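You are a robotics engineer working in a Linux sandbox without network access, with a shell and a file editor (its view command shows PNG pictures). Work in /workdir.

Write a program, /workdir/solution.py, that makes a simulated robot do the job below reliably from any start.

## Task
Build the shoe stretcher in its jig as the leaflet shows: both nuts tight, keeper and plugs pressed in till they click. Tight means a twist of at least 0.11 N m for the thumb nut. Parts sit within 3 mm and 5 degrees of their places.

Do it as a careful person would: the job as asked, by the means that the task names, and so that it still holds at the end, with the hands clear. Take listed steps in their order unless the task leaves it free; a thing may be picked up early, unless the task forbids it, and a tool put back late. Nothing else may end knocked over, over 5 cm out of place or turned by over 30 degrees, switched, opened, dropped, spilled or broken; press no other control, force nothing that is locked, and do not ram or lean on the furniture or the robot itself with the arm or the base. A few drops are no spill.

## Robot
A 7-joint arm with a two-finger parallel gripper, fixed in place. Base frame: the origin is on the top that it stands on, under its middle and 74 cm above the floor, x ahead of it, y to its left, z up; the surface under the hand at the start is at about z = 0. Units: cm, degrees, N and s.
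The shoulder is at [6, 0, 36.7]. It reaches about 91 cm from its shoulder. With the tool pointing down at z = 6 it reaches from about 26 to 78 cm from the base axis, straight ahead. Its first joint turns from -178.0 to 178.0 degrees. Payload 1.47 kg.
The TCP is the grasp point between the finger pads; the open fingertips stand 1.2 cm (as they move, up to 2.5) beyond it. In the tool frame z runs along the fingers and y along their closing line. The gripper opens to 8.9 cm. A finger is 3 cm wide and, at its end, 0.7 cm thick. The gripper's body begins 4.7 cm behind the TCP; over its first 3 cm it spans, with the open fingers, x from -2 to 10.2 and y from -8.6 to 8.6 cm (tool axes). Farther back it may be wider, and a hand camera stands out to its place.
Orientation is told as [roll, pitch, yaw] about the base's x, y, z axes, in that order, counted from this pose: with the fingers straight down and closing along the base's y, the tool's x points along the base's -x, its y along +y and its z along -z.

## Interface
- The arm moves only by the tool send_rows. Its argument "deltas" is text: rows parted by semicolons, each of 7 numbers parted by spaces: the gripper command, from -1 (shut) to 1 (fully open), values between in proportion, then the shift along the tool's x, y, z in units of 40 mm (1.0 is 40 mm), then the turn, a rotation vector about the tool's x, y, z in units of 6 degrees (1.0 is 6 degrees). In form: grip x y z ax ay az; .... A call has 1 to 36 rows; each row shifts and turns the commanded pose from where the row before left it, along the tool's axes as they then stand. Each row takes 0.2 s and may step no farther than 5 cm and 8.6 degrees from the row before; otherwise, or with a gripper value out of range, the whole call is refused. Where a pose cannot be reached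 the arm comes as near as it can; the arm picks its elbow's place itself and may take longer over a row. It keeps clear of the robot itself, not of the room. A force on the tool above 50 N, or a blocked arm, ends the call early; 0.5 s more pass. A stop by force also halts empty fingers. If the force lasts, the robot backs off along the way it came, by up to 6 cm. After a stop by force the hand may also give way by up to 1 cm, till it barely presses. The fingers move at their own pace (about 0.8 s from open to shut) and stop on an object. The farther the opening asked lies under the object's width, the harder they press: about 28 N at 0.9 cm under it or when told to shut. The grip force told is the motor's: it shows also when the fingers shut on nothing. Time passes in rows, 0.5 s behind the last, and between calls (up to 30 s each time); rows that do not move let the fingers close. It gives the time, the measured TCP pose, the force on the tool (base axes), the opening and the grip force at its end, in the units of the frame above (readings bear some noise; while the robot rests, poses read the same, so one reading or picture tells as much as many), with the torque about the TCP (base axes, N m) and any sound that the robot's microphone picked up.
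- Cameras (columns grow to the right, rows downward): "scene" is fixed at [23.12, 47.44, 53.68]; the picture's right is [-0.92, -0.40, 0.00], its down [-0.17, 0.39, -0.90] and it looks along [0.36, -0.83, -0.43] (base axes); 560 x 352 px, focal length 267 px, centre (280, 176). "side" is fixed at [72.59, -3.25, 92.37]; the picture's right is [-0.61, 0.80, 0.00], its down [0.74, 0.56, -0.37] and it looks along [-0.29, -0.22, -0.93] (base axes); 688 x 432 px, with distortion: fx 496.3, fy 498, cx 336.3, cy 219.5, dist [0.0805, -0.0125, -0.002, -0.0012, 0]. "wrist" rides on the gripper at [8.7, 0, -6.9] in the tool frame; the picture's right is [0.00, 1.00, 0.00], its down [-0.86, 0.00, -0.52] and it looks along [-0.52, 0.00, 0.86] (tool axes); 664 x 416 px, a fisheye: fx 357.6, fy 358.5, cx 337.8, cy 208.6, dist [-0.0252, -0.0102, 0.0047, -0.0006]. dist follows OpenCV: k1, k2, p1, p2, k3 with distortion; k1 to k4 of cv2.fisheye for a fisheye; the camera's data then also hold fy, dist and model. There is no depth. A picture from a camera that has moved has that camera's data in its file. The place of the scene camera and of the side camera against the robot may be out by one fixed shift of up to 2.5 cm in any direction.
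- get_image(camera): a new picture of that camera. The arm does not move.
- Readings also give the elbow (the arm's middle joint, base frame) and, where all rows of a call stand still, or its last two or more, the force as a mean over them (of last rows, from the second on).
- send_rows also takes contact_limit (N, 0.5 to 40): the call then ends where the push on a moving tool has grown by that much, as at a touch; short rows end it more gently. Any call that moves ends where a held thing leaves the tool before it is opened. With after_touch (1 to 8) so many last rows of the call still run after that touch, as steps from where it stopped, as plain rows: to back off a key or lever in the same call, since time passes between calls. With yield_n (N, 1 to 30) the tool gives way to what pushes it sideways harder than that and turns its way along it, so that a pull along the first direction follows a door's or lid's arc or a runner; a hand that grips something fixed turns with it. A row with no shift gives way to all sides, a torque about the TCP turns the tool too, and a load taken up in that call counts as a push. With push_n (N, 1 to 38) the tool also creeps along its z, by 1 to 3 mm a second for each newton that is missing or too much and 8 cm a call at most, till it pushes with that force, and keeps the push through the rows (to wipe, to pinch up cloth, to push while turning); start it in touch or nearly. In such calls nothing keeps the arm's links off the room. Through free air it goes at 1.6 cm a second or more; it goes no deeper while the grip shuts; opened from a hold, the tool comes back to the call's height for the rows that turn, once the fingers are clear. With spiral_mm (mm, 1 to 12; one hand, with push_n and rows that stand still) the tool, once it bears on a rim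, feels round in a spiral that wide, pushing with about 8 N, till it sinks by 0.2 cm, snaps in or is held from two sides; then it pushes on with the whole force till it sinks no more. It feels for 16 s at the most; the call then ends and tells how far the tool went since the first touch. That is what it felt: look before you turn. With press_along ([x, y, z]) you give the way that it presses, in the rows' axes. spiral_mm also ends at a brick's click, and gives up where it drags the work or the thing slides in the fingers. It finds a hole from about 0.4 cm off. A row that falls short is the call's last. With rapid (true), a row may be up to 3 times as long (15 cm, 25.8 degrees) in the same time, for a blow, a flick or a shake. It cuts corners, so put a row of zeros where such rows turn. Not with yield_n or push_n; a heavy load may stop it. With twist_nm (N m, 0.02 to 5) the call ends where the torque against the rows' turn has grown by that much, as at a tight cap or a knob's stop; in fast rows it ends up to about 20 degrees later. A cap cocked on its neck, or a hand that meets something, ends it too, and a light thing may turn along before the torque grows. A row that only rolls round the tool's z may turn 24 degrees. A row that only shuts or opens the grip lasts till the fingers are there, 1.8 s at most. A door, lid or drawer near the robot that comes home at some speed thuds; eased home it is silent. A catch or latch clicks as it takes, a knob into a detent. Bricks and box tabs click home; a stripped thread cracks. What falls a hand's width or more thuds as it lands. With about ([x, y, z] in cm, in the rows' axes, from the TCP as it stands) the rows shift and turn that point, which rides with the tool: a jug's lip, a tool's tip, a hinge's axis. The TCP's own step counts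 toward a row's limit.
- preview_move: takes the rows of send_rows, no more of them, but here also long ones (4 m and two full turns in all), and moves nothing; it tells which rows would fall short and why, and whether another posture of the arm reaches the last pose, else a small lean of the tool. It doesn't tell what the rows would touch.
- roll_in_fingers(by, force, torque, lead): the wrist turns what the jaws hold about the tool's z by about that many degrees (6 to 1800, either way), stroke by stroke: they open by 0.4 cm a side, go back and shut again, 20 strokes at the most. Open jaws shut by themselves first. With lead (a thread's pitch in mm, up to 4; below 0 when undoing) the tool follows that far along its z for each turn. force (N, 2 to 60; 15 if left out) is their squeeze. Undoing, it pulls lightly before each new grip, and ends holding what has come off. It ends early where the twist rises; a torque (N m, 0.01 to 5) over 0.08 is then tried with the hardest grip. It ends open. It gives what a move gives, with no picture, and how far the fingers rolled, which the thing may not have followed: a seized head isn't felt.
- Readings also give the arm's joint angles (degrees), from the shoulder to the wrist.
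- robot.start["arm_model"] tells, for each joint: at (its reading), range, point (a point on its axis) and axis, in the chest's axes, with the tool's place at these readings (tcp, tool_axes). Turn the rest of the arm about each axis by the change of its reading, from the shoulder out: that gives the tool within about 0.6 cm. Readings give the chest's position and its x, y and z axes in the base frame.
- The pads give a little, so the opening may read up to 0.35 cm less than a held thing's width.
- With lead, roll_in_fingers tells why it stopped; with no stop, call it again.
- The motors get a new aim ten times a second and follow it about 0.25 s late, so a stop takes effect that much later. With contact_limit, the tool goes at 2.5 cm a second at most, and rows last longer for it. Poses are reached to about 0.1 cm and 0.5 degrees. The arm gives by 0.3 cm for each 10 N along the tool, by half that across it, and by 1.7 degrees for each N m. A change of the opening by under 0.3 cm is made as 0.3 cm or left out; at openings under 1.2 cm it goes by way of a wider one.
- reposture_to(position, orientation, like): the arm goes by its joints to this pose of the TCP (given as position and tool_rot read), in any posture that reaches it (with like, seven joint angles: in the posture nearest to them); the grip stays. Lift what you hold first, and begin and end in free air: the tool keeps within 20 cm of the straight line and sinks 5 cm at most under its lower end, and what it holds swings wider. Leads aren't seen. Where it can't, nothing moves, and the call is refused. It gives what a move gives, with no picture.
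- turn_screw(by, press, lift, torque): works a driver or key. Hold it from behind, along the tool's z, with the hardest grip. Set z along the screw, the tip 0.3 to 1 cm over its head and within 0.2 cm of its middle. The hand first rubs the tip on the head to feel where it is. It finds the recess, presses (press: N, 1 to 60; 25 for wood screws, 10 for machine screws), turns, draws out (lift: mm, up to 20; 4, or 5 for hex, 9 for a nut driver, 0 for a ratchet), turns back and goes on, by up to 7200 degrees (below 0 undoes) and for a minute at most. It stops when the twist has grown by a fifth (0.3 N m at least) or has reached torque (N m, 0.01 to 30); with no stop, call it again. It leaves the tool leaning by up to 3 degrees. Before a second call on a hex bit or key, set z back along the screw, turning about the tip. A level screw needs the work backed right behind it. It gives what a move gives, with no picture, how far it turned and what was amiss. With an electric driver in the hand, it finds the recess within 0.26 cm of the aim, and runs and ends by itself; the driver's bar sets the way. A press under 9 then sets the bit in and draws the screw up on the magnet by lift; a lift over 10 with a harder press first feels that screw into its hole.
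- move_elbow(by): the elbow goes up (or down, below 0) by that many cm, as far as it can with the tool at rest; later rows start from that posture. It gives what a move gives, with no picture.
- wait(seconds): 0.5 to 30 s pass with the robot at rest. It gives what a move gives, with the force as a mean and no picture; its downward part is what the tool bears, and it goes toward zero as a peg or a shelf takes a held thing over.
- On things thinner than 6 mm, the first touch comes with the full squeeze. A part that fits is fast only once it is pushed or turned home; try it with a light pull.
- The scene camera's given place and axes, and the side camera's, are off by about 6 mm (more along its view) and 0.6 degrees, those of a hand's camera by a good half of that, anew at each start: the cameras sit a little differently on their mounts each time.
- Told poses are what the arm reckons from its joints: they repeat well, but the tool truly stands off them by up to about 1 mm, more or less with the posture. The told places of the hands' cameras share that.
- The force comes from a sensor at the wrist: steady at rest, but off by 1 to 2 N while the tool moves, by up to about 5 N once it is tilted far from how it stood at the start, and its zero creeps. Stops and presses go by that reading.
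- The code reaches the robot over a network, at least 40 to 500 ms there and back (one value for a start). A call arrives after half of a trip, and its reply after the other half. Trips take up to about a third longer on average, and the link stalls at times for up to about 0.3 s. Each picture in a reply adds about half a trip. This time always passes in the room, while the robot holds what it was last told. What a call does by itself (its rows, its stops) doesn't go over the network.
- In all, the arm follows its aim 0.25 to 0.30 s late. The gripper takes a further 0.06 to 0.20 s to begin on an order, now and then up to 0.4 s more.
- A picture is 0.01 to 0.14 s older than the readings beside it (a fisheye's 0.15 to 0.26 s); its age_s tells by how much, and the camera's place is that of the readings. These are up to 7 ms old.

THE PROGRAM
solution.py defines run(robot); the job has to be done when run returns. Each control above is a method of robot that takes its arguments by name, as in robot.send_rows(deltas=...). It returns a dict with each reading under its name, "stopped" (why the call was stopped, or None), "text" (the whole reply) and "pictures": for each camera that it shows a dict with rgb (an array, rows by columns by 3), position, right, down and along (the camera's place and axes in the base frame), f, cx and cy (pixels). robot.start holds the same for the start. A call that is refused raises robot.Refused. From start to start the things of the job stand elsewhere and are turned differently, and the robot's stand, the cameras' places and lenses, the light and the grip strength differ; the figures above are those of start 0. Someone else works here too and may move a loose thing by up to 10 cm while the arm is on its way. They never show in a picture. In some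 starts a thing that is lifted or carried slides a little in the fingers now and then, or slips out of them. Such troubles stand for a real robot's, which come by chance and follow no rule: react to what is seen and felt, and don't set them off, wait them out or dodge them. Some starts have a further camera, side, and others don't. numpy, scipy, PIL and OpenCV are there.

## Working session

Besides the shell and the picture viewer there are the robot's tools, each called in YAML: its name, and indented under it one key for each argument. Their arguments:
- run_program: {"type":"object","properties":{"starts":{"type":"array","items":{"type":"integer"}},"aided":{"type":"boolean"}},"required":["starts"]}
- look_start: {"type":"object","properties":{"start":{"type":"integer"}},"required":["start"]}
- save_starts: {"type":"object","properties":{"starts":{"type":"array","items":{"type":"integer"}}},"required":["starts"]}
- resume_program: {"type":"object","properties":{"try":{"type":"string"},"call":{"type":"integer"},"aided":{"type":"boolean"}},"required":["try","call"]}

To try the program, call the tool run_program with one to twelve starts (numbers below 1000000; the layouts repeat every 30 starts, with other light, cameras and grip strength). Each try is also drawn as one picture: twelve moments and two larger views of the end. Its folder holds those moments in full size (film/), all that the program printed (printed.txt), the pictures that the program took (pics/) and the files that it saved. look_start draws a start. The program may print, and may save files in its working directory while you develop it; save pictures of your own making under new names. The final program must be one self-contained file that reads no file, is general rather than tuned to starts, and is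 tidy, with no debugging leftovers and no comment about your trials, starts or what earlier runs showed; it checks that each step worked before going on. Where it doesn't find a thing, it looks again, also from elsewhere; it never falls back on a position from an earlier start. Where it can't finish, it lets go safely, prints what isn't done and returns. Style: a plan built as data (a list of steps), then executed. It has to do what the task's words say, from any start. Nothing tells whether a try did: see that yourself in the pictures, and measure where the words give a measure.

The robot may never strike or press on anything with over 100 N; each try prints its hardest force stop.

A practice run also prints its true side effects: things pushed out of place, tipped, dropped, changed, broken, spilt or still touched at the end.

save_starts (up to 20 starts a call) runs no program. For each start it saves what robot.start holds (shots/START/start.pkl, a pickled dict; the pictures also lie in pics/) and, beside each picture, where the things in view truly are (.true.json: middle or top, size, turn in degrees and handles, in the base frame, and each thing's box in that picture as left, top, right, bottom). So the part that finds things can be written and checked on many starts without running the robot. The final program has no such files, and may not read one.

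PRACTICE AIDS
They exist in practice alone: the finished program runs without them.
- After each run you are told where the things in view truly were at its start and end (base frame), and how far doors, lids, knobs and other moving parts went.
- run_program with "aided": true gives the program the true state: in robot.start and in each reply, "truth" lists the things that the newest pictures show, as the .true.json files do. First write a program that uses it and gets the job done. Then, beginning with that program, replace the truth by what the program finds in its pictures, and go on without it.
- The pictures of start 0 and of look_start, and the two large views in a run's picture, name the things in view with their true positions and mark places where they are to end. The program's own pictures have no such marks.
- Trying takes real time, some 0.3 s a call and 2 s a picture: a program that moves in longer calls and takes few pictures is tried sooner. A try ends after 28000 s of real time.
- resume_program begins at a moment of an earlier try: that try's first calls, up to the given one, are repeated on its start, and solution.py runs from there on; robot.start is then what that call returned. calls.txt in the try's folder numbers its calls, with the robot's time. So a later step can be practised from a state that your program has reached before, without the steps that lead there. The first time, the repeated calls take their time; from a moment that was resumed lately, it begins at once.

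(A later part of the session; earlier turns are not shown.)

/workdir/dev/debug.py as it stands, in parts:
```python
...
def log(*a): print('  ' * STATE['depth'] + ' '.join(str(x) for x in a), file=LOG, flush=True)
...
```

run_program:
  starts: [30,31,32,34,35,37]
  aided: true

```text
start 30: the program ran to its end; ended at 955 s after 372 calls; force stops 0; side effects: none; picture: runs/028_start30/film.png
truly, at the start (base frame, cm): toe half middle [68.7, -32.9, 2.2], turned -95.0 degrees; toe half middle [76.0, -25.1, 2.2], turned -87.0 degrees; heel block middle [26.5, -14.4, 2.3], turned 136.0 degrees; spreader spindle middle [46.6, -16.2, 2.0], turned -100.0 degrees; toe link middle [32.6, -40.4, 1.9], turned -179.0 degrees; brass keeper middle [29.8, -46.4, 1.7], turned -102.0 degrees; thumb nut middle [42.0, -32.4, 0.9], turned -178.0 degrees; bunion plug middle [43.7, -46.6, 1.8], turned 84.0 degrees; bunion plug middle [59.4, -39.1, 1.8], turned 23.0 degrees; thumb nut middle [24.7, -27.5, 0.5], turned -50.0 degrees; bunion plug middle [48.4, -40.8, 1.8], turned -124.0 degrees; bunion plug middle [20.9, -31.0, 1.0], turned 96.0 degrees; brass spacer middle [9.0, -36.5, 0.7], turned 180.0 degrees; knurled nut middle [3.5, -43.0, 0.7], turned 180.0 degrees; knurled nut middle [2.0, -35.5, 0.7], turned 180.0 degrees; sanding sleeve middle [7.2, -27.5, 2.5], turned -180.0 degrees
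truly, at the end (base frame, cm): toe half middle [39.3, -21.7, 3.4], turned -180.0 degrees; toe half middle [39.2, -27.1, 3.4], turned -180.0 degrees; heel block middle [58.8, -24.6, 3.5], turned 179.0 degrees; spreader spindle middle [55.6, -24.6, 4.6], turned 179.0 degrees; toe link middle [32.6, -40.4, 1.9], turned -179.0 degrees; brass keeper middle [29.8, -46.4, 1.7], turned -102.0 degrees; thumb nut middle [42.0, -32.4, 0.9], turned -178.0 degrees; bunion plug middle [43.7, -46.6, 1.8], turned 84.0 degrees; bunion plug middle [59.4, -39.1, 1.8], turned 23.0 degrees; thumb nut middle [24.7, -27.5, 0.5], turned -50.0 degrees; bunion plug middle [48.4, -40.8, 1.8], turned -124.0 degrees; bunion plug middle [20.9, -31.0, 1.0], turned 96.0 degrees; parts board middle [41.3, -40.0, 1.3], turned -179.0 degrees; leaflet middle [48.2, -59.5, 13.3], turned -179.0 degrees
The shoe stretcher is built.

start 31: the program ran to its end; ended at 3688 s after 1773 calls; force stops 0; side effects: none; picture: runs/028_start31/film.png
truly, at the start (base frame, cm): toe half middle [10.6, 37.9, 2.2], turned 87.0 degrees; toe half middle [0.5, 34.8, 2.2], turned 85.0 degrees; heel block middle [51.6, 6.3, 2.3], turned -107.0 degrees; spreader spindle middle [32.3, 36.5, 3.0], turned 0.0 degrees; toe link middle [49.0, 40.0, 1.9], turned 0.0 degrees; brass keeper middle [66.4, 27.5, 0.9], turned -19.0 degrees; thumb nut middle [35.7, 14.9, 0.5], turned -46.0 degrees; bunion plug middle [34.1, 22.2, 2.2], turned 140.0 degrees; bunion plug middle [18.1, 42.0, 1.0], turned 44.0 degrees; thumb nut middle [61.8, 18.4, 0.5], turned -162.0 degrees; bunion plug middle [44.5, 47.0, 1.0], turned 102.0 degrees; bunion plug middle [60.0, 47.4, 1.0], turned -73.0 degrees
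truly, at the end (base frame, cm): toe half middle [1.0, 44.4, 2.2], turned 60.0 degrees; toe half middle [34.4, 26.1, 3.4], turned 162.0 degrees; heel block middle [48.2, 4.1, 2.3], turned -81.0 degrees; spreader spindle middle [32.3, 36.5, 3.0], turned 0.0 degrees; toe link middle [49.0, 40.0, 1.9], turned 0.0 degrees; brass keeper middle [66.4, 27.5, 0.9], turned -19.0 degrees; bunion plug middle [50.4, 7.8, 1.0], turned 107.0 degrees; bunion plug middle [18.1, 42.0, 1.0], turned 44.0 degrees; thumb nut middle [61.8, 18.4, 0.5], turned -162.0 degrees; bunion plug middle [44.5, 47.0, 1.0], turned 102.0 degrees; bunion plug middle [60.0, 47.4, 1.0], turned -73.0 degrees; leaflet middle [33.4, 59.8, 13.3], turned 0.0 degrees
Stopped: the left toe half cannot be got at. Not done: left toe half, right toe half, heel block, spindle.

start 32: the program ran to its end; ended at 1315 s after 427 calls; force stops 0; side effects: none; picture: runs/028_start32/film.png
truly, at the start (base frame, cm): toe half middle [69.2, 28.2, 2.2], turned -39.0 degrees; toe half middle [77.1, 36.4, 2.2], turned -31.0 degrees; heel block middle [29.0, 15.5, 2.3], turned 135.0 degrees; spreader spindle middle [59.5, 7.9, 3.0], turned -135.0 degrees; toe link middle [50.2, -6.4, 1.9], turned -135.0 degrees; brass keeper middle [25.2, -2.1, 0.9], turned -7.0 degrees; thumb nut middle [38.7, -11.3, 1.3], turned -38.0 degrees; bunion plug middle [47.2, -10.1, 1.8], turned 76.0 degrees; bunion plug middle [81.0, 14.6, 1.0], turned -161.0 degrees; thumb nut middle [53.0, -25.8, 0.5], turned -119.0 degrees; bunion plug middle [44.8, 7.7, 2.2], turned -132.0 degrees; bunion plug middle [74.6, 13.1, 1.0], turned -62.0 degrees; sanding sleeve middle [24.5, -14.4, 2.5], turned -135.0 degrees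; brass spacer middle [32.2, -19.5, 0.7], turned -135.0 degrees; knurled nut middle [26.5, -23.7, 0.7], turned -135.0 degrees; knurled nut middle [32.9, -27.9, 0.7], turned -135.0 degrees
truly, at the end (base frame, cm): toe half middle [43.1, 12.3, 3.4], turned -134.0 degrees; toe half middle [46.9, 8.5, 3.4], turned -135.0 degrees; heel block middle [58.9, 24.2, 3.5], turned -135.0 degrees; spreader spindle middle [56.7, 22.0, 4.6], turned -136.0 degrees; toe link middle [50.2, -6.4, 1.9], turned -135.0 degrees; brass keeper middle [25.2, -2.1, 0.9], turned -7.0 degrees; thumb nut middle [38.7, -11.3, 1.3], turned -38.0 degrees; bunion plug middle [47.2, -10.1, 1.8], turned 76.0 degrees; bunion plug middle [81.0, 14.6, 1.0], turned -161.0 degrees; thumb nut middle [53.0, -25.8, 0.5], turned -119.0 degrees; bunion plug middle [33.1, 8.1, 0.9], turned -7.0 degrees; bunion plug middle [74.6, 13.1, 1.0], turned -62.0 degrees; parts board middle [56.2, 0.0, 1.3], turned -135.0 degrees; leaflet middle [72.3, -11.1, 13.3], turned -135.0 degrees
The shoe stretcher is built.

start 34: the program ran to its end; ended at 2466 s after 928 calls; force stops 0; side effects: none; picture: runs/028_start34/film.png
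truly, at the start (base frame, cm): toe half middle [6.3, 36.7, 2.2], turned 84.0 degrees; toe half middle [-3.3, 29.5, 2.2], turned 64.0 degrees; heel block middle [58.9, 21.0, 2.3], turned -105.0 degrees; spreader spindle middle [36.6, 16.9, 2.3], turned -126.0 degrees; toe link middle [45.7, 39.3, 1.9], turned 3.0 degrees; brass keeper middle [31.1, 38.0, 1.7], turned -17.0 degrees; thumb nut middle [57.2, 27.1, 0.5], turned 173.0 degrees; bunion plug middle [41.0, 43.0, 1.8], turned 152.0 degrees; bunion plug middle [48.5, 26.7, 1.0], turned 130.0 degrees; thumb nut middle [42.1, 39.0, 1.3], turned 148.0 degrees; bunion plug middle [35.3, 33.7, 1.8], turned -13.0 degrees; bunion plug middle [24.8, 38.0, 1.8], turned 19.0 degrees; parts board middle [37.0, 38.6, 1.3], turned 3.0 degrees; leaflet middle [35.3, 59.2, 13.3], turned 0.0 degrees
truly, at the end (base frame, cm): toe half middle [35.8, 21.7, 3.4], turned 0.0 degrees; toe half middle [35.8, 27.2, 3.4], turned 0.0 degrees; heel block middle [38.8, 41.2, 3.5], turned 124.0 degrees; spreader spindle middle [50.4, 4.8, 1.5], turned -150.0 degrees; toe link middle [45.5, 39.3, 1.9], turned 0.0 degrees; brass keeper middle [31.1, 38.0, 1.7], turned -17.0 degrees; thumb nut middle [57.2, 27.1, 0.5], turned 173.0 degrees; bunion plug middle [34.1, 47.6, 1.0], turned 161.0 degrees; bunion plug middle [55.8, 32.5, 1.0], turned 7.0 degrees; thumb nut middle [42.5, 38.5, 1.3], turned 136.0 degrees; bunion plug middle [35.3, 33.7, 1.8], turned -13.0 degrees; bunion plug middle [24.8, 38.0, 1.8], turned 19.0 degrees; parts board middle [37.0, 38.6, 1.3], turned 3.0 degrees; leaflet middle [35.3, 59.2, 13.3], turned 0.0 degrees
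Stopped: no heel block to be found. Not done: heel block, spindle.

start 35: the program ran to its end; ended at 1209 s after 444 calls; force stops 0; side effects: none; picture: runs/028_start35/film.png
truly, at the start (base frame, cm): toe half middle [25.4, 3.0, 2.2], turned 3.0 degrees; toe half middle [29.4, 14.0, 2.2], turned 16.0 degrees; heel block middle [26.6, -43.8, 2.3], turned 94.0 degrees; spreader spindle middle [34.9, -22.3, 3.0], turned -91.0 degrees; toe link middle [38.2, -39.0, 1.9], turned -91.0 degrees; brass keeper middle [41.5, -54.6, 0.9], turned -148.0 degrees; thumb nut middle [18.2, -40.3, 0.5], turned 16.0 degrees; bunion plug middle [44.9, 3.9, 1.0], turned -109.0 degrees; bunion plug middle [26.9, -21.4, 2.2], turned 0.0 degrees; thumb nut middle [14.7, -23.0, 0.5], turned 60.0 degrees; bunion plug middle [25.7, -31.0, 2.2], turned -4.0 degrees; bunion plug middle [41.2, -42.6, 1.8], turned -41.0 degrees; sanding sleeve middle [27.5, -57.8, 2.5], turned -90.0 degrees; rubber drum middle [25.5, -66.5, 2.5], turned -90.0 degrees; brass spacer middle [36.5, -56.0, 0.7], turned -90.0 degrees; knurled nut middle [35.5, -63.0, 0.7], turned -90.0 degrees
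truly, at the end (base frame, cm): toe half middle [21.8, -25.8, 3.4], turned -90.0 degrees; toe half middle [27.1, -25.8, 3.4], turned -90.0 degrees; heel block middle [24.4, -6.2, 3.5], turned -90.0 degrees; spreader spindle middle [24.4, -9.4, 4.6], turned -90.0 degrees; toe link middle [38.2, -39.0, 1.9], turned -91.0 degrees; brass keeper middle [41.5, -54.6, 0.9], turned -148.0 degrees; thumb nut middle [18.1, -40.3, 0.5], turned 17.0 degrees; bunion plug middle [44.9, 3.9, 1.0], turned -109.0 degrees; bunion plug middle [9.8, -45.2, 1.0], turned -36.0 degrees; thumb nut middle [14.7, -23.0, 0.5], turned 60.0 degrees; bunion plug middle [-0.1, -45.3, 1.0], turned -47.0 degrees; bunion plug middle [41.2, -42.6, 1.8], turned -41.0 degrees; parts board middle [38.0, -30.2, 1.3], turned -91.0 degrees; leaflet middle [57.9, -25.6, 13.3], turned -88.0 degrees
The shoe stretcher is built.

start 37: the program ran to its end; ended at 683 s after 294 calls; force stops 0; side effects: none; picture: runs/028_start37/film.png
truly, at the start (base frame, cm): toe half middle [69.7, -30.4, 2.2], turned -92.0 degrees; toe half middle [80.7, -22.5, 2.2], turned -66.0 degrees; heel block middle [18.1, -26.3, 2.3], turned -75.0 degrees; spreader spindle middle [52.7, -36.8, 2.9], turned 172.0 degrees; toe link middle [31.0, -40.0, 1.9], turned -180.0 degrees; brass keeper middle [16.3, -17.8, 0.9], turned -78.0 degrees; thumb nut middle [24.1, -26.8, 0.5], turned 154.0 degrees; bunion plug middle [41.3, -16.0, 1.0], turned -163.0 degrees; bunion plug middle [39.6, -25.8, 2.2], turned 131.0 degrees; thumb nut middle [16.7, -50.9, 0.5], turned 92.0 degrees; bunion plug middle [37.5, -39.3, 1.8], turned -73.0 degrees; bunion plug middle [70.4, -46.3, 1.0], turned -19.0 degrees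; brass spacer middle [9.0, -36.5, 0.7], turned 180.0 degrees; knurled nut middle [3.5, -43.0, 0.7], turned 180.0 degrees; leaflet middle [46.4, -58.4, 13.3], turned 180.0 degrees; sanding sleeve middle [7.2, -27.5, 2.5], turned -180.0 degrees
truly, at the end (base frame, cm): toe half middle [39.2, -21.7, 3.4], turned -180.0 degrees; toe half middle [39.2, -27.1, 3.4], turned -180.0 degrees; heel block middle [58.8, -24.6, 3.5], turned 179.0 degrees; spreader spindle middle [55.6, -24.6, 4.6], turned 179.0 degrees; toe link middle [31.0, -40.0, 1.9], turned 180.0 degrees; brass keeper middle [16.3, -17.8, 0.9], turned -78.0 degrees; thumb nut middle [24.1, -26.8, 0.5], turned 154.0 degrees; bunion plug middle [41.3, -16.0, 1.0], turned -163.0 degrees; bunion plug middle [49.6, -7.8, 1.0], turned 163.0 degrees; thumb nut middle [16.7, -50.9, 0.5], turned 92.0 degrees; bunion plug middle [37.5, -39.3, 1.8], turned -73.0 degrees; bunion plug middle [70.4, -46.3, 1.0], turned -19.0 degrees; parts board middle [39.7, -39.8, 1.3], turned 180.0 degrees; leaflet middle [46.4, -58.4, 13.3], turned 180.0 degrees
The shoe stretcher is built.
```

```bash
cd /workdir/dev; cat > ch <<'EOF'
#!/bin/bash
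# ch RUN : chaos summary
for d in /workdir/runs/*$1*; do echo "== $d"; grep -h '> do\|SPILLED\|< inspect\|> put_aside\|< choose_grasp <\|TROUBLE\|> nudge\|> take\|notice_big' $d/log.txt | sed 's/^ *//' | uniq | cut -c1-${3:-170} | head -${2:-60}; done
EOF
chmod +x ch; ./sm 028 | cut -c1-330
```

```text
== 028_start30
Ltoe#17: ASIDE(spindle t4) T-0.12 ASIDE(half t1) T- !!dropped 
Ltoe#79: ASIDE(half t89) !!a part slipped out of the fingers 
Ltoe#105: gone(half) gone(half) gone(half) gone(half) !!no toe half to be found 
Ltoe#203: gone(plug) gone(plug) gone(plug) l3/5 HAND[0.35, -0.13, -0.16] t1 T0.10 | chk [-0.23, 0.05, 0.22] a0.77
Rtoe#243: !!dropped 
Rtoe#271: l11/10 T-0.06 | chk [0.09, 0.03, -0.11] a0.78
heel block#294: !!dropped 
heel block#321: l5/5 T0.55 SP[-0.46, 0.17, -0.19] | chk [-0.12, 0.18, -0.14] a1.00
spindle#346: l0/0 HAND[0.01, -0.05, -0.39] t1 T0.68 SP[0.15, 0.07, -0.35] | chk [0.05, -0.11, -0.17] a0.62
end calls 372 views 114 clock 955 cpu 113
== 028_start31
Ltoe#17: ASIDE(plug t0) T0.00 !!dropped 
Ltoe#66: ASIDE(half t77) NUDGE ASIDE(half t0) T0.12 ASIDE(half t83) NUDGE ASIDE(half t0) T0.04 ASIDE(half t78) NUDGE ASIDE(half t0) !!the toe half is no longer where it was 
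Ltoe#145: ASIDE(half t82) NUDGE ASIDE(half t0) T0.06 ASIDE(half t82) NUDGE ASIDE(half t0) T-0.05 ASIDE(half t82) NUDGE ASIDE(half t0) T0.04 ASIDE(half t76) NUDGE ASIDE(half t0) T0.06 ASIDE(half t80) NUDGE ASIDE(half t0) T0.02 ASIDE(half t80) NUDGE ASIDE(half t0) T0.04 ASIDE(half t75) NUDGE ASIDE(half t0) T0.08 ASIDE(half t79) NU
Ltoe#473: ASIDE(half t79) NUDGE ASIDE(half t0) T-0.03 ASIDE(half t76) NUDGE ASIDE(half t0) T-0.02 ASIDE(half t86) NUDGE ASIDE(half t0) T0.02 ASIDE(half t80) NUDGE ASIDE(half t0) T0.01 ASIDE(half t84) NUDGE ASIDE(half t0) T0.03 ASIDE(half t80) NUDGE ASIDE(half t0) T0.00 ASIDE(half t83) NUDGE ASIDE(half t0) T0.02 ASIDE(half t82) N
Ltoe#798: ASIDE(half t84) NUDGE ASIDE(half t0) T0.00 ASIDE(half t80) NUDGE ASIDE(half t0) T0.01 ASIDE(half t78) NUDGE ASIDE(half t0) T0.03 ASIDE(half t0) NUDGE ASIDE(half t0) T0.02 ASIDE(half t84) NUDGE ASIDE(half t0) T-0.06 ASIDE(half t83) NUDGE ASIDE(half t0) T0.04 ASIDE(half t81) NUDGE ASIDE(half t0) T0.01 ASIDE(half t75) NUD
Ltoe#1123: ASIDE(half t78) NUDGE ASIDE(half t0) T0.05 ASIDE(half t79) NUDGE ASIDE(half t0) T0.03 ASIDE(half t82) NUDGE ASIDE(half t0) T0.03 ASIDE(half t84) NUDGE ASIDE(half t0) T0.02 ASIDE(half t80) NUDGE ASIDE(half t0) T0.08 ASIDE(half t74) NUDGE ASIDE(half t0) T-0.03 ASIDE(half t77) NUDGE ASIDE(half t0) T-0.01 ASIDE(half t83) 
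Ltoe#1446: ASIDE(half t82) NUDGE ASIDE(half t0) T- ASIDE(half t83) NUDGE ASIDE(half t0) T-0.02 ASIDE(half t11) NUDGE ASIDE(half t0) T- ASIDE(half t75) NUDGE ASIDE(half t0) T0.01 ASIDE(half t82) NUDGE ASIDE(half t0) T0.05 ASIDE(half t80) NUDGE ASIDE(half t0) T0.00 ASIDE(half t81) NUDGE ASIDE(half t0) T-0.01 ASIDE(half t79) NUDGE 
end calls 1773 views 532 clock 3688 cpu 476
== 028_start32
Ltoe#19: ASIDE(plug t0) T-0.09 ASIDE(half t0) T-0.05 !!dropped 
Ltoe#79: ASIDE(half t90) !!a part slipped out of the fingers 
Ltoe#106: gone(half) gone(half) gone(half) gone(half) !!no toe half to be found 
Ltoe#205: ASIDE(half t15) !!the toe half is no longer where it was 
Ltoe#225: gone(plug) ASIDE(half t11) T0.13 l0/0 T0.27 SP[-0.07, -0.06, -0.09] | chk [0.03, 0.15, 0.13] a0.85
Rtoe#279: !!dropped 
Rtoe#302: ASIDE(half t90) T0.38 l5/5 T-0.04 | chk [-0.02, 0.04, 0.08] a0.83
heel block#353: !!dropped 
heel block#378: l0/0 T-0.05 | chk [0.01, -0.0, 0.03] a0.99
spindle#400: l0/0 T-0.08 | chk [-0.03, -0.14, 0.05] a0.61
end calls 427 views 133 clock 1315 cpu 150
== 028_start34
Ltoe#13: ASIDE(spindle t5) T0.10 !!dropped 
Ltoe#63: ASIDE(half t91) T0.36 ASIDE(half t16) T0.11 l0/0 T0.08 | chk [0.1, 0.07, 0.11] a0.76
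Rtoe#132: !!dropped 
Rtoe#163: l10/10 T0.00 | chk [0.18, -0.0, 0.08] a0.79
heel block#189: !!dropped 
heel block#215: ASIDE(block t104) !!a part slipped out of the fingers 
heel block#248: gone(block) gone(block) gone(block) gone(block) gone(block) gone(block) gone(block) !!no heel block to be found 
heel block#373: gone(link) gone(plug) gone(block) gone(block) gone(block) gone(block) gone(block) !!no heel block to be found 
heel block#484: gone(link) gone(plug) gone(plug) gone(block) gone(block) gone(block) gone(block) gone(block) gone(block) gone(block) !!no heel block to be found 
heel block#611: gone(link) gone(plug) gone(plug) gone(plug) gone(block) gone(block) gone(block) gone(block) gone(block) gone(block) gone(block) gone(block) gone(block) gone(block) gone(block) !!no heel block to be found 
heel block#767: gone(link) gone(plug) gone(plug) gone(plug) gone(plug) gone(plug) gone(block) gone(block) gone(block) gone(block) gone(block) gone(block) gone(block) gone(block) !!no heel block to be found 
end calls 928 views 341 clock 2466 cpu 334
== 028_start35
Ltoe#16: ASIDE(plug t0) T-0.01 ASIDE(plug t0) T-0.10 !!dropped 
Ltoe#84: ASIDE(half t171) T-0.01 ASIDE(half t90) T0.18 l0/0 HAND[0.17, 0.31, -0.16] t0 T0.22 | chk [-0.1, -0.23, 0.22] a0.79
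Rtoe#163: !!dropped 
Rtoe#197: gone(half) ASIDE(half t93) T0.23 ASIDE(half t92) !!the toe half is no longer where it was 
Rtoe#255: ASIDE(half t89) T0.35 gone(half) l13/10 HAND[0.03, 0.24, 1.39] t1 T1.33 SP[-0.05, -0.04, 0.72] T0.04 | chk [-0.03, 0.07, -0.03] a0.87
heel block#329: !!the heel block is no longer where it was 
heel block#344: !!dropped 
heel block#370: ASIDE(block t89) T0.07 l20/20 HAND[0.05, -0.19, -0.04] t0 T0.38 SP[-0.04, -0.08, -0.07] | chk [-0.07, 0.09, -0.08] a1.00
spindle#419: l15/15 T0.56 SP[-0.11, -0.07, -0.17] | chk [0.01, -0.06, -0.06] a0.62
end calls 444 views 115 clock 1209 cpu 207
== 028_start37
Ltoe#17: ASIDE(plug t0) T-0.01 ASIDE(half t0) T-0.01 !!dropped 
Ltoe#80: ASIDE(half t91) T-0.09 gone(half) l0/0 HAND[-0.22, -0.0, 0.33] t0 T0.66 SP[-0.0, 0.05, 0.04] | chk [-0.12, 0.12, 0.03] a0.82
Rtoe#137: !!dropped 
Rtoe#163: l5/5 T-0.06 | chk [0.01, 0.02, 0.04] a0.91
heel block#185: !!dropped 
heel block#211: ASIDE(block t89) T0.47 l0/0 T0.07 | chk [-0.15, 0.02, -0.15] a0.99
spindle#263: l0/5 T0.35 SP[0.03, 0.08, -0.39] | chk [-0.07, -0.04, -0.02] a0.61
end calls 294 views 74 clock 684 cpu 69
```

```bash
cd /workdir/dev; ./ch 028_start30 38 200; ./ch 028_start31 34 200 | tail -26
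```

```text
== /workdir/runs/028_start30
notice_big + <spindle [-0.55 -8.3   1.84] y80.0 t4.3 s0.59> 
notice_big + <toe half [-30.38   0.49  -0.43] y93.3 t1.7 s5.54> 
notice_big + <toe half [-23.13   8.52  -0.62] y85.1 t1.2 s5.28> 
notice_big + <heel block [ 19.54 -10.12  -0.09] y-44.4 t0.2 s5.76> 
> do  left toe half [call 17, t 38]
< inspect True <spindle [-0.53 -8.4   1.92] y79.7 t4.1 s0.63> TRUE spreader spindle d[-0.02 -0.07 -0.08] dyaw -0.7 tilt 4
> put_aside  <spindle [-0.53 -8.4   1.92] y79.7 t4.1 s0.63> [call 23, t 63]
< choose_grasp <grasp c0.59 w1.0 open 2.4/2.4 lean 9/5 q[-19.  31.  -0. 133. -31.  17. -69.]>
> take  <spindle [-0.53 -8.4   1.92] y79.7 t4.1 s0.63>  [call 23, t 63]
< inspect True <toe half [-29.94   0.26  -0.35] y93.6 t1.1 s5.04> TRUE toe half d[-0.08 -0.08 -0.4 ] dyaw 0.2 tilt 0
> put_aside  <toe half [-29.94   0.26  -0.35] y93.6 t1.1 s5.04>  [call 39, t 94]
< choose_grasp <grasp c2.00 w3.3 open 4.7/4.7 lean 14/15 q[-14.  80.  -0.  38. -16.  58.  81.]>
< choose_grasp <grasp c1.38 w3.6 open 5.0/5.0 lean 0/0 q[ -4.  53.   0.  90.   0.  37. 116.]>
> take  <toe half [-29.94   0.26  -0.35] y93.6 t1.1 s5.04>  [call 39, t 94]
< inspect True <toe half [-21.6 -22.1  -0. ] y59.6 t0.0 s5.96> TRUE toe half d[ 0.06 -0.02 -0.05] dyaw -0.9 tilt 0
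< choose_grasp <grasp c1.38 w3.6 open 5.0/5.0 lean 0/0 q[ -4.  52.   0.  90.   0.  37. 117.]>
> take  <toe half [-21.6 -22.1  -0. ] y59.6 t0.0 s5.96>  [call 56, t 135]
SPILLED toe half jig [ 53.41 -27.83   0.  ]
TROUBLE dropped
notice_big + <toe half [-10.1    3.31   3.24] y36.5 t87.3 s1.30>  TRUE toe half d[-0.4  -0.01 -0.16] dyaw -0.9 tilt 90
> do  left toe half [call 79, t 202]
< inspect True <toe half [-10.35   3.25   3.42] y37.0 t88.8 s1.31> TRUE toe half d[-0.16  0.03 -0.03] dyaw -0.5 tilt 90
> put_aside  <toe half [-10.35   3.25   3.42] y37.0 t88.8 s1.31>  [call 90, t 233]
< choose_grasp <grasp c7.28 w0.4 open 1.8/1.8 lean 19/70 q[-38.  35.  -0. 125. -72.   5. -93.]>
< choose_grasp <grasp c1.58 w3.6 open 5.0/5.0 lean 0/0 q[ -0.  74.  -0.  49.   0.  57. -30.]>
> take  <toe half [-10.35   3.25   3.42] y37.0 t88.8 s1.31>  [call 90, t 233]
TROUBLE a part slipped out of the fingers
notice_big + <toe half [-9.45  5.16  1.72] y69.7 t1.3 s4.60>  TRUE toe half d[ 0.14  0.08 -0.33] dyaw -0.8 tilt 7
> do  left toe half [call 105, t 272]
< inspect True <toe half [-9.04  5.2   1.71] y76.5 t3.2 s5.02> TRUE toe half d[-0.31  0.19 -0.34] dyaw 6.0 tilt 7
notice_big + <toe half [ 29.72 -20.83   1.77] y-94.5 t83.5 s1.19>  TRUE heel block d[-12.2   10.96  -0.29] dyaw -51.0 tilt 0
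< inspect False <toe half [ 29.72 -20.83   1.77] y-94.5 t83.5 s1.19> TRUE heel block d[-12.2   10.96  -0.29] dyaw -51.0 tilt 0
notice_big + <toe half [ 29.5  -15.64   2.11] y-101.9 t90.0 s1.09>  TRUE heel block d[-12.     6.05  -0.19] dyaw -58.3 tilt 0
< inspect False <toe half [ 29.5  -15.64   2.11] y-101.9 t90.0 s1.09> TRUE heel block d[-12.     6.05  -0.19] dyaw -58.3 tilt 0
notice_big + <toe half [ 30.19 -20.46   4.06] y-101.2 t178.0 s1.06>  TRUE heel block d[-10.61  10.46  -0.39] dyaw -57.6 tilt 0
notice_big + <toe half [ 31.72 -23.41   1.57] y87.4 t89.3 s0.71>  TRUE heel block d[-14.2   13.49  -0.7 ] dyaw 131.0 tilt 0
< inspect False <toe half [ 31.72 -23.41   1.57] y87.4 t89.3 s0.71> TRUE heel block d[-14.2   13.49  -0.7 ] dyaw 131.0 tilt 0
notice_big + <toe half [ 29.92 -27.04   3.93] y-91.8 t162.3 s1.07>  TRUE heel block d[-10.86  17.18  -0.42] dyaw -48.2 tilt 0
< inspect True <toe half [-33.65  10.25   0.  ] y85.0 t0.0 s5.87> TRUE toe half d[-0.09  0.   -0.05] dyaw 0.1 tilt 0
< choose_grasp <grasp c1.35 w3.6 open 5.0/5.0 lean 0/0 q[ 98.  26.  -0. 147.  -0.   7.  13.]>
> take  <toe half [-33.65  10.25   0.  ] y85.0 t0.0 s5.87>  [call 39, t 111]
SPILLED toe half table [35.47 24.68  0.  ]
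TROUBLE dropped
notice_big + <heel block [ 14.04 -20.38   0.1 ] y-80.6 t4.7 s1.31>  TRUE heel block d[-0.13  0.28  0.07] dyaw 0.5 tilt 0
notice_big + <toe half [-32.46  -3.1    1.61] y177.6 t80.1 s1.11>  TRUE toe half d[ -9.05 -18.56  -0.22] dyaw 90.6 tilt 0
> do  left toe half [call 66, t 178]
< inspect True <toe half [-33.21  -3.22   1.73] y-1.9 t76.7 s0.90> TRUE toe half d[ -9.8  -18.65   0.03] dyaw -88.9 tilt 0
> put_aside  <toe half [-33.21  -3.22   1.73] y-1.9 t76.7 s0.90>  [call 76, t 220]
> nudge  <toe half [-33.21  -3.22   1.73] y-1.9 t76.7 s0.90> [call 76, t 220]
< inspect True <toe half [-23.51  13.33  -0.  ] y87.0 t0.0 s6.33> TRUE toe half d[-0.06 -0.01 -0.05] dyaw -0.0 tilt 0
> put_aside  <toe half [-23.51  13.33  -0.  ] y87.0 t0.0 s6.33> [call 80, t 234]
< choose_grasp <grasp c1.11 w3.6 open 5.0/5.0 lean 10/10 q[ 84.  31.  -0. 131.  -1.  27.  -2.]>
> take  <toe half [-23.51  13.33  -0.  ] y87.0 t0.0 s6.33>  [call 80, t 234]
< inspect True <toe half [-34.11  -3.13   1.9 ] y176.6 t82.9 s0.96> TRUE toe half d[ -4.64 -19.31  -0.03] dyaw 86.6 tilt 0
> put_aside  <toe half [-34.11  -3.13   1.9 ] y176.6 t82.9 s0.96>  [call 103, t 278]
> nudge  <toe half [-34.11  -3.13   1.9 ] y176.6 t82.9 s0.96> [call 103, t 278]
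< inspect True <toe half [-29.59  14.02  -0.  ] y89.9 t0.0 s6.22> TRUE toe half d[-0.04 -0.02 -0.05] dyaw -0.1 tilt 0
> put_aside  <toe half [-29.59  14.02  -0.  ] y89.9 t0.0 s6.22> [call 107, t 291]
< choose_grasp <grasp c1.12 w3.6 open 5.0/5.0 lean 10/10 q[ 92.  32.   0. 130.   1.  28.   1.]>
> take  <toe half [-29.59  14.02  -0.  ] y89.9 t0.0 s6.22>  [call 107, t 291]
< inspect True <toe half [-33.32  -3.32   1.65] y-2.1 t77.8 s0.91> TRUE toe half d[  4.08 -19.47  -0.09] dyaw -92.1 tilt 0
> put_aside  <toe half [-33.32  -3.32   1.65] y-2.1 t77.8 s0.91>  [call 129, t 335]
> nudge  <toe half [-33.32  -3.32   1.65] y-2.1 t77.8 s0.91> [call 129, t 335]
< inspect True <toe half [-37.5   14.07   0.01] y90.2 t0.0 s5.99> TRUE toe half d[-0.05  0.02 -0.04] dyaw 0.2 tilt 0
```

View /workdir/runs/028_start34/film.png

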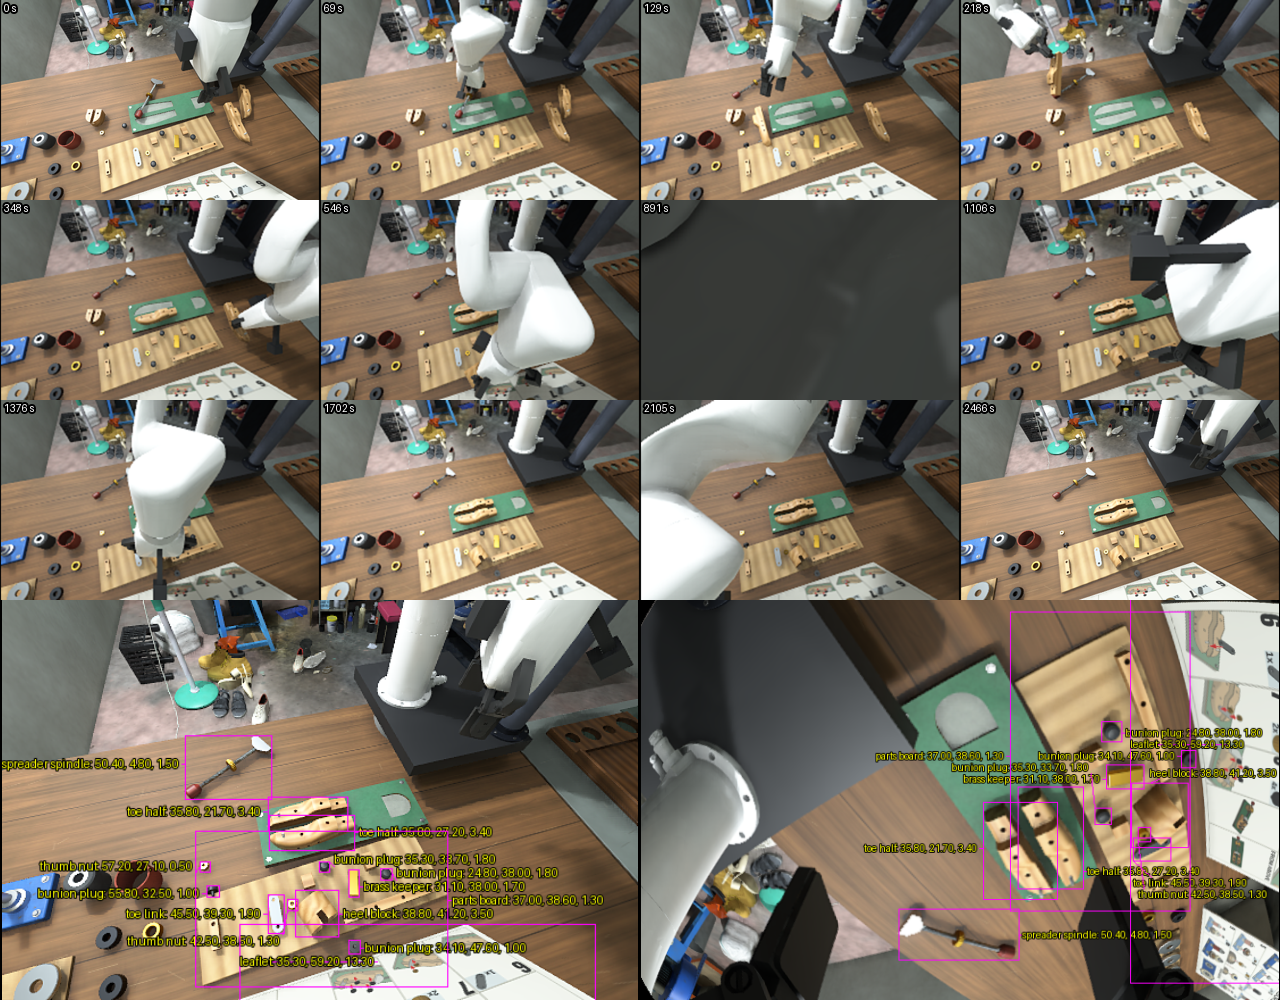

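```bash
cd /workdir/dev; cat ld.py; grep -n "TROUBLE dropped" -A16 ../runs/028_start31/log.txt | cut -c1-150 | head -40; for s in 32 34 35 37; do grep -h 'put_aside.* t[5-9][0-9]\.\|put_aside.* t1[0-9][0-9]\.' -A400 ../runs/028_start$s/log.txt | grep 'put_aside\|< choose_grasp <.*c[3-9]\|< choose_grasp <.*c1[0-9]\|TROUBLE' | sed 's/^ *//' | cut -c1-120 | head -12; echo; done
```

```text
import pickle, glob, sys, time, os
for f in sorted(glob.glob('/workdir/dev/src/*.py')): exec(compile(open(f).read(), f, 'exec'))
np.set_printoptions(precision=3, suppress=True, linewidth=200)
def load(run):
    d = pickle.load(open(f'/workdir/runs/{run}/data.pkl', 'rb')); m = Lens(); vs = []
    for r in d['views']:
        v = View(r['pic'], r['hand'], r['opening'], m); v.tag = r['tag']; v.raw = r; vs.append(v)
    return vs, d
def show(ims, cols, sc=1.0, name='o'):
    ims = [np.ascontiguousarray(np.clip(i, 0, 255).astype(np.uint8)) for i in ims]
    ims = [np.dstack([i] * 3) if i.ndim == 2 else i for i in ims]
    if sc != 1: ims = [cv2.resize(i, None, fx=sc, fy=sc, interpolation=cv2.INTER_CUBIC if sc > 1 else cv2.INTER_AREA) for i in ims]
    while len(ims) % cols: ims.append(ims[0] * 0)
    cv2.imwrite(f'/workdir/dev/{name}.png', np.vstack([np.hstack(ims[i:i + cols]) for i in range(0, len(ims), cols)])[:, :, ::-1])
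def crop(v, P, half=40, sc=4):
    u = v.project(np.array(P, float)); g = np.stack(np.meshgrid(*[(np.arange(2 * half * sc) + .5) / sc - half] * 2), -1) + u
    return cv2.remap(v.rgb, np.float32(g), None, cv2.INTER_CUBIC), lambda px: (px - u + half) * sc - .5
def truths(d):
    T = {}
    for r in d['views']:
        for t in r['truth'] or []: T[(t['name'], tuple(t['centre']))] = t
    return list(T.values())
def cal(run, tags=None):
    vs, d = load(run); d['J'] = calibrate([v for v in vs if v.tag in tags] if tags else vs, d['jig'], vs[0].lens); return vs, d
def dots(im, px, col=(255, 0, 0), r=1):
    for p in np.atleast_2d(px): cv2.circle(im, tuple(int(round(c * 16)) for c in p), r * 16, col, -1, cv2.LINE_AA, 4)
def tpose(t): return flat(*t['centre'][:2], t['foot_top_z'][0], rad(t['yaw']))
def ortho(v, T, xr, yr, sc=50, plane='z', at=0.0):
    a = np.arange(xr[0], xr[1], 1 / sc); b = np.arange(yr[1], yr[0], -1 / sc); A, B = np.meshgrid(a, b); C = A * 0 + at
    P = np.stack(dict(z=[A, B, C], y=[A, C, B], x=[C, A, B])[plane], -1)
    im = cv2.remap(v.rgb, np.float32(v.project(P @ T[:3, :3].T + T[:3, 3])), None, cv2.INTER_CUBIC)
    im = np.ascontiguousarray(np.clip(im * 1.15, 0, 255).astype(np.uint8))
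    for x in range(math.ceil(xr[0]), math.ceil(xr[1])):
        for y in range(math.ceil(yr[0]), math.ceil(yr[1])):
            cv2.drawMarker(im, (int((x - xr[0]) * sc), int((yr[1] - y) * sc)), (0, 255, 255) if x and y else (255, 0, 255), cv2.MARKER_CROSS, 5)
    return im
def fullcrop(v, pts, size=(640, 400), pad=12):
    u = v.project(pts); c = (u.min(0) + u.max(0)) / 2; sc = min(np.array(size) / (u.max(0) - u.min(0) + 2 * pad))
    g = (np.stack(np.meshgrid(np.arange(size[0]), np.arange(size[1])), -1) - np.array(size) / 2) / sc + c
    im = np.ascontiguousarray(np.clip(cv2.remap(v.rgb, np.float32(g), None, cv2.INTER_CUBIC) * 1.15, 0, 255).astype(np.uint8))
    return im, lambda px: (px - c) * sc + np.array(size) / 2
def aimed(v, T):
    return min(T, key=lambda t: np.linalg.norm(v.project(np.array(t['centre'])) - v.centre) + 1e4 * (t['name'] not in v.tag))
RUNS = sorted(r.split('/')[-2] for r in glob.glob('/workdir/runs/00[789]_*/data.pkl') if '008_start8' not in r)
def floor_of(J,B):
    f=Heights(); f.add(apply(J,prism(JIG_OUTLINE,0,JIG_TOP)))
    for p in POCKETS: f.add(apply(J,prism(p,0,0)),POCKET_FLOOR,True)
    for p,_ in BOARD.pieces: f.add(apply(B,p))
    for h in BOARD.holes: f.add(apply(B,h+ring(.45,0,8)),1.0,True)
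    return f
def err(T,t,c=(0,0,0)): return np.r_[apply(T,c)[:2]-t['centre'][:2],apply(T,c)[2]-t['centre'][2],np.degrees(wrap(yaw_of(T)-rad(t['yaw']))),np.degrees(tilt_of(T))-t['tilt']].round(2)
def scene(r):
    vs,d=cal(r); J=d['J']; T=truths(d); sv=[v for v in vs if v.tag in('survey','over','jig')]
    B=find_fixture(BOARD,J,sv,np.arange(2,12,.7),np.arange(12.5,18,.5)); L=find_fixture(LEAFLET,J,sv,np.arange(-10,6,1.),np.arange(21,29,.5))
    f=floor_of(J,B); S,q=find_spindle(sv,lambda p:np.hypot(*apply(inv(J),p)[:,:2].T)<32)
    return vs,d,J,T,sv,B,L,f,S
def draw(im, to, v, sh, P, col=(255,0,255)):
    for p,c in sh.pieces:
        cv2.polylines(im,[np.int32(16*cv2.convexHull(np.float32(to(v.project(apply(P,p))))))],True,col,1,cv2.LINE_AA,4)
    return im
def tile(v,sh,P,half=1.9,size=120,layer=None,c=None):
    c=apply(P,sh.centre) if c is None else c; h=max(half,sh.size*1.15)*v.scale(c); u=v.project(c); sc=size/2/h
    g=np.float32((np.stack(np.meshgrid(*[np.arange(size)]*2),-1)-size/2)/sc+u); to=lambda px:(px-u)*sc+size/2
    im=np.ascontiguousarray(np.clip(cv2.remap(v.rgb,g,None,cv2.INTER_CUBIC)*1.3,0,255).astype(np.uint8))
    m=np.dstack([cv2.remap(np.float32(v.layer(layer or sh.colour or 'wood')),g,None,cv2.INTER_LINEAR)*200]*3).astype(np.uint8)
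    return [im,draw(np.ascontiguousarray(m),to,v,sh,P)]
SHAPES={s.name:s for s in (HEEL,SPINDLE,LINK,KEEPER,NUT,PLUG,SPACER,KNURLED_NUT,SLEEVE,BOARD,LEAFLET)}
def shape_of(n,right): return TOES[-1 if right else 1] if n=='toe half' else SHAPES[n]
def reload(run):
    run=glob.glob(f'/workdir/runs/*{run}')[0] if not os.path.exists(f'/workdir/runs/{run}') else f'/workdir/runs/{run}'
    d=pickle.load(open(run+'/data.pkl','rb')); m=Lens(d['mount'],d['gains']); vs=[]
    if 'leaflet' in d: m.greys=Bench(d['jig'],d['board'],d['leaflet']).greys()
    class Lazy:
        def __len__(s): return len(d['views'])
        def __getitem__(s,k):
            if isinstance(k,slice): return [s[i] for i in range(*k.indices(len(s)))]
            r=d['views'][k]; p=dict(r['pic']); p['rgb']=cv2.imdecode(p['rgb'],1); v=View(p,r['hand'],r['opening'],m); v.raw=r; return v
    return Lazy(),d
def rebench(d,e):
    b=Bench(e['jig'],e['board'],e['leaflet']); me=None
    for n,right,P,fitted,own in e['things']:
        b.things.append(Thing(shape_of(n,right),P,1.0,fitted)); me=b.things[-1] if own else me
    return b,me
def overlay(v,sh,P,size=(480,320),whole=False):
    pts=apply(P,sh.points); u=v.project(pts); keep=(u>-50).all(1)&(u<v.size+50).all(1)
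    im,to=fullcrop(v,pts[keep] if keep.any() else pts,size,25)
    draw(im,to,v,sh,P)
    for h in sh.holes: cv2.polylines(im,[np.int32(16*to(v.project(apply(P,h+ring(.33,0,16)))))],True,(0,255,255),1,cv2.LINE_AA,4)
    return im
def scatter(sets,xr,yr,size=(600,480),gx=10,gy=20):
    im=np.full((size[1],size[0],3),255.)
    for (x,y),col in sets:
        H=np.histogram2d(y,x,bins=(size[1]//3,size[0]//3),range=(yr,xr))[0][::-1]; a=cv2.resize(np.clip(np.log1p(H)/np.log1p(H.max())*1.3,0,1),size,interpolation=cv2.INTER_NEAREST)[...,None]
        im=im*(1-a*(1-np.array(col)/255))
    im=np.ascontiguousarray(np.uint8(im))
    for x in np.arange(math.ceil(xr[0]/gx)*gx,xr[1],gx): X_=int((x-xr[0])/(xr[1]-xr[0])*size[0]); cv2.line(im,(X_,0),(X_,size[1]),(190,190,190)); cv2.putText(im,'%g'%round(x,2),(X_,size[1]-4),0,.35,(0,0,0))
    for y in np.arange(math.ceil(yr[0]/gy)*gy,yr[1],gy): Y_=size[1]-int((y-yr[0])/(yr[1]-yr[0])*size[1]); cv2.line(im,(0,Y_),(size[0],Y_),(190,190,190)); cv2.putText(im,'%g'%round(y,2),(2,Y_),0,.35,(0,0,0))
    return im
152:  TROUBLE dropped
153-> recover  [call 52, t 139]
154-  #55 reposture_to  p[35.58, 24.76, 22.28] q[ 20  -3  -7 155  86  59 121] F[-2.2, -0.2, -1.6] M[0.24, -0.16, -0.29] w8.88  
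155-  view 12 q [ 60.  -7.  38. 150.   4.  30.  20.]
156-  #60 reposture_to  p[1.85, 38.63, 19.43] q[ 92  -5   4 149  -3  30  25] F[-0.2, 0.3, 0.0] M[-0.02, -0.03, 0.0] w8.88  
157-  view 13 q [109. -10.  -4. 152.   9.  36. -83.]
158-  fit heel block (v12, v13) moved [-0.05  1.3   1.19] [-25.12   1.74  -6.  ] agreed 0.28 -> [-35.51  -5.39   1.73] y90.6 t25.2 T toe half d[-11.93
159-  fit heel block (v12, v13) moved [0.1  0.26 0.45] [ 7.92  2.45 -7.12] agreed 0.37 -> [-35.98  -6.23   4.78] y88.7 t171.7 T toe half d[-12.6  -19.
160-  fit heel block (v12, v13) moved [-0.19  0.25  0.54] [ 4.61  0.04 -3.85] agreed 0.38 -> [-36.02  -3.07   3.41] y88.6 t94.6 T toe half d[-12.48 -1
161-  fit heel block (v12, v13) moved [ 0.63 -0.22  0.33] [  8.21   0.14 -17.57] agreed 0.34 -> [-34.47  -5.98   4.92] y-173.8 t171.8 T toe half d[-10
162-  fit heel block (v12, v13) moved [0.14 0.98 0.93] [-21.77   1.14 -10.12] agreed 0.35 -> [-35.39  -2.05   2.9 ] y-178.9 t68.6 T toe half d[-11.84 
163-  fit heel block (v12, v13) moved [ 0.03 -0.24  0.04] [ 11.91   2.85 -26.04] agreed 0.27 -> [-35.42  -5.21   0.3 ] y-170.4 t12.1 T toe half d[-11.
164-  fit heel block (v12, v13) moved [-0.06 -0.56  0.09] [14.25  0.11 18.97] agreed 0.31 -> [-36.41  -6.55   4.44] y-4.5 t165.8 T toe half d[-13.05 -
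165-  fit heel block (v12, v13) moved [-0.46  1.2   0.88] [-26.49  -9.56   1.97] agreed 0.35 -> [-37.29  -1.93   2.65] y4.1 t63.5 T toe half d[-13.84 
166-  fit toe half (v12, v13) moved [-0.19  0.94  0.6 ] [-21.71   6.48  -1.85] agreed 0.42 -> [-34.24  -2.39   1.93] y177.0 t68.2 T toe half d[-10.8  
167-  fit toe half (v12, v13) moved [-0.    0.79  0.68] [-10.79   1.29   0.18] agreed 0.34 -> [-34.25  -2.79   2.18] y0.0 t79.2 T toe half d[-10.78 -1
168-  fit toe half (v12, v13) moved [-0.03  0.2   0.29] [ 6.99 -1.06 -1.93] agreed 0.26 -> [-34.28  -6.69   1.7 ] y172.0 t82.9 T toe half d[-10.53 -17
> put_aside  <toe half [-11.61  -3.2    3.42] y-64.6 t90.2 s1.72>  [call 89, t 276]
< choose_grasp <grasp c6.31 w0.4 open 1.8/1.8 lean 30/60 q[ 26.  31.   0. 128.  95.  21.  44.]>
TROUBLE a part slipped out of the fingers
TROUBLE a part slipped out of the fingers
TROUBLE a part slipped out of the fingers
TROUBLE no toe half to be found
> put_aside  <toe half [-12.51  -6.51   1.69] y-75.5 t14.9 s1.20> [call 216, t 690]
< choose_grasp <grasp c3.27 w3.0 open 4.4/4.4 lean 14/20 q[25. 56.  0. 76.  3. 62. 57.]>
TROUBLE the toe half is no longer where it was
TROUBLE the toe half is no longer where it was
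TROUBLE the toe half is no longer where it was
> put_aside  <toe half [-12.45  -6.54   1.76] y-81.9 t11.1 s1.50>  [call 243, t 781]

> put_aside  <toe half [18.89  1.85  2.27] y96.8 t90.6 s1.23>  [call 73, t 195]
< choose_grasp <grasp c7.78 w0.4 open 1.8/1.8 lean 16/75 q[33. 54.  0. 84.  8. 56. 20.]>
> put_aside  <toe half [ 25.85 -19.53   1.49] y-102.4 t15.8 s1.39>  [call 98, t 259]
< choose_grasp <grasp c3.53 w3.0 open 4.4/4.4 lean 11/10 q[ 10.  40.   0. 106.   7.  44. 105.]>
TROUBLE dropped
TROUBLE dropped
> put_aside  <heel block [12.72 19.86  3.88] y-86.7 t104.5 s1.20>  [call 228, t 560]
< choose_grasp <grasp c4.12 w5.4 open 6.8/6.8 lean 4/15 q[ 53.  47.   0.  96.   4.  40. 123.]>
TROUBLE a part slipped out of the fingers
TROUBLE a part slipped out of the fingers
TROUBLE a part slipped out of the fingers
TROUBLE no heel block to be found

> put_aside  <toe half [21.92 -2.32  4.1 ] y-58.3 t171.2 s1.47>  [call 94, t 249]
< choose_grasp <grasp c6.88 w3.6 open 5.0/5.0 lean 9/52 q[-70.  32.  -0. 125.  -4.  32. -99.]>
> put_aside  <toe half [ 33.48 -13.36   1.82] y23.7 t90.4 s1.47>  [call 118, t 316]
< choose_grasp <grasp c7.50 w0.4 open 1.8/1.8 lean 15/75 q[-92.  55.   0.  85.  19.  48.  51.]>
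< choose_grasp <grasp c4.44 w3.6 open 5.0/3.9 lean 20/20 q[  8.  17.   0. 160.   4.  23.   1.]>
TROUBLE dropped
> put_aside  <toe half [25.39  0.82  1.95] y-175.6 t92.7 s0.97>  [call 215, t 569]
< choose_grasp <grasp c9.76 w4.0 open 5.4/4.5 lean 3/53 q[-70.  39.   0. 116.   6.  25.   9.]>
> put_aside  <toe half [ 39.94 -23.61   1.95] y-149.3 t92.0 s1.46>  [call 244, t 637]
< choose_grasp <grasp c7.41 w0.4 open 1.8/1.8 lean 17/75 q[-106.   56.    0.   81.   14.   56.   34.]>
< choose_grasp <grasp c4.68 w3.6 open 5.0/3.9 lean 0/0 q[-83.  50.   0.  94.   0.  36.   7.]>
< choose_grasp <grasp c7.43 w0.4 open 1.8/1.8 lean 17/75 q[-106.   56.    0.   81.   14.   56.   34.]>

> put_aside  <toe half [-7.44  1.98  3.29] y97.6 t90.6 s1.48>  [call 90, t 224]
< choose_grasp <grasp c6.56 w0.4 open 1.8/1.8 lean 21/70 q[-26.  66.  -0.  58. -12.  74. -29.]>
< choose_grasp <grasp c3.58 w3.6 open 5.0/3.9 lean 0/0 q[ -27.   80.    0.   37.    0.   63. -116.]>
TROUBLE dropped
< choose_grasp <grasp c3.31 w3.6 open 5.0/3.9 lean 5/5 q[-21.  40.  -0. 112.  -7.  25.  43.]>
TROUBLE dropped
> put_aside  <heel block [-24.26 -27.17   2.58] y-50.4 t89.2 s2.02>  [call 224, t 531]
< choose_grasp <grasp c6.13 w5.4 open 6.8/6.8 lean 14/75 q[  6.  79.  -0.  36.  -7.  78. -31.]>
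```

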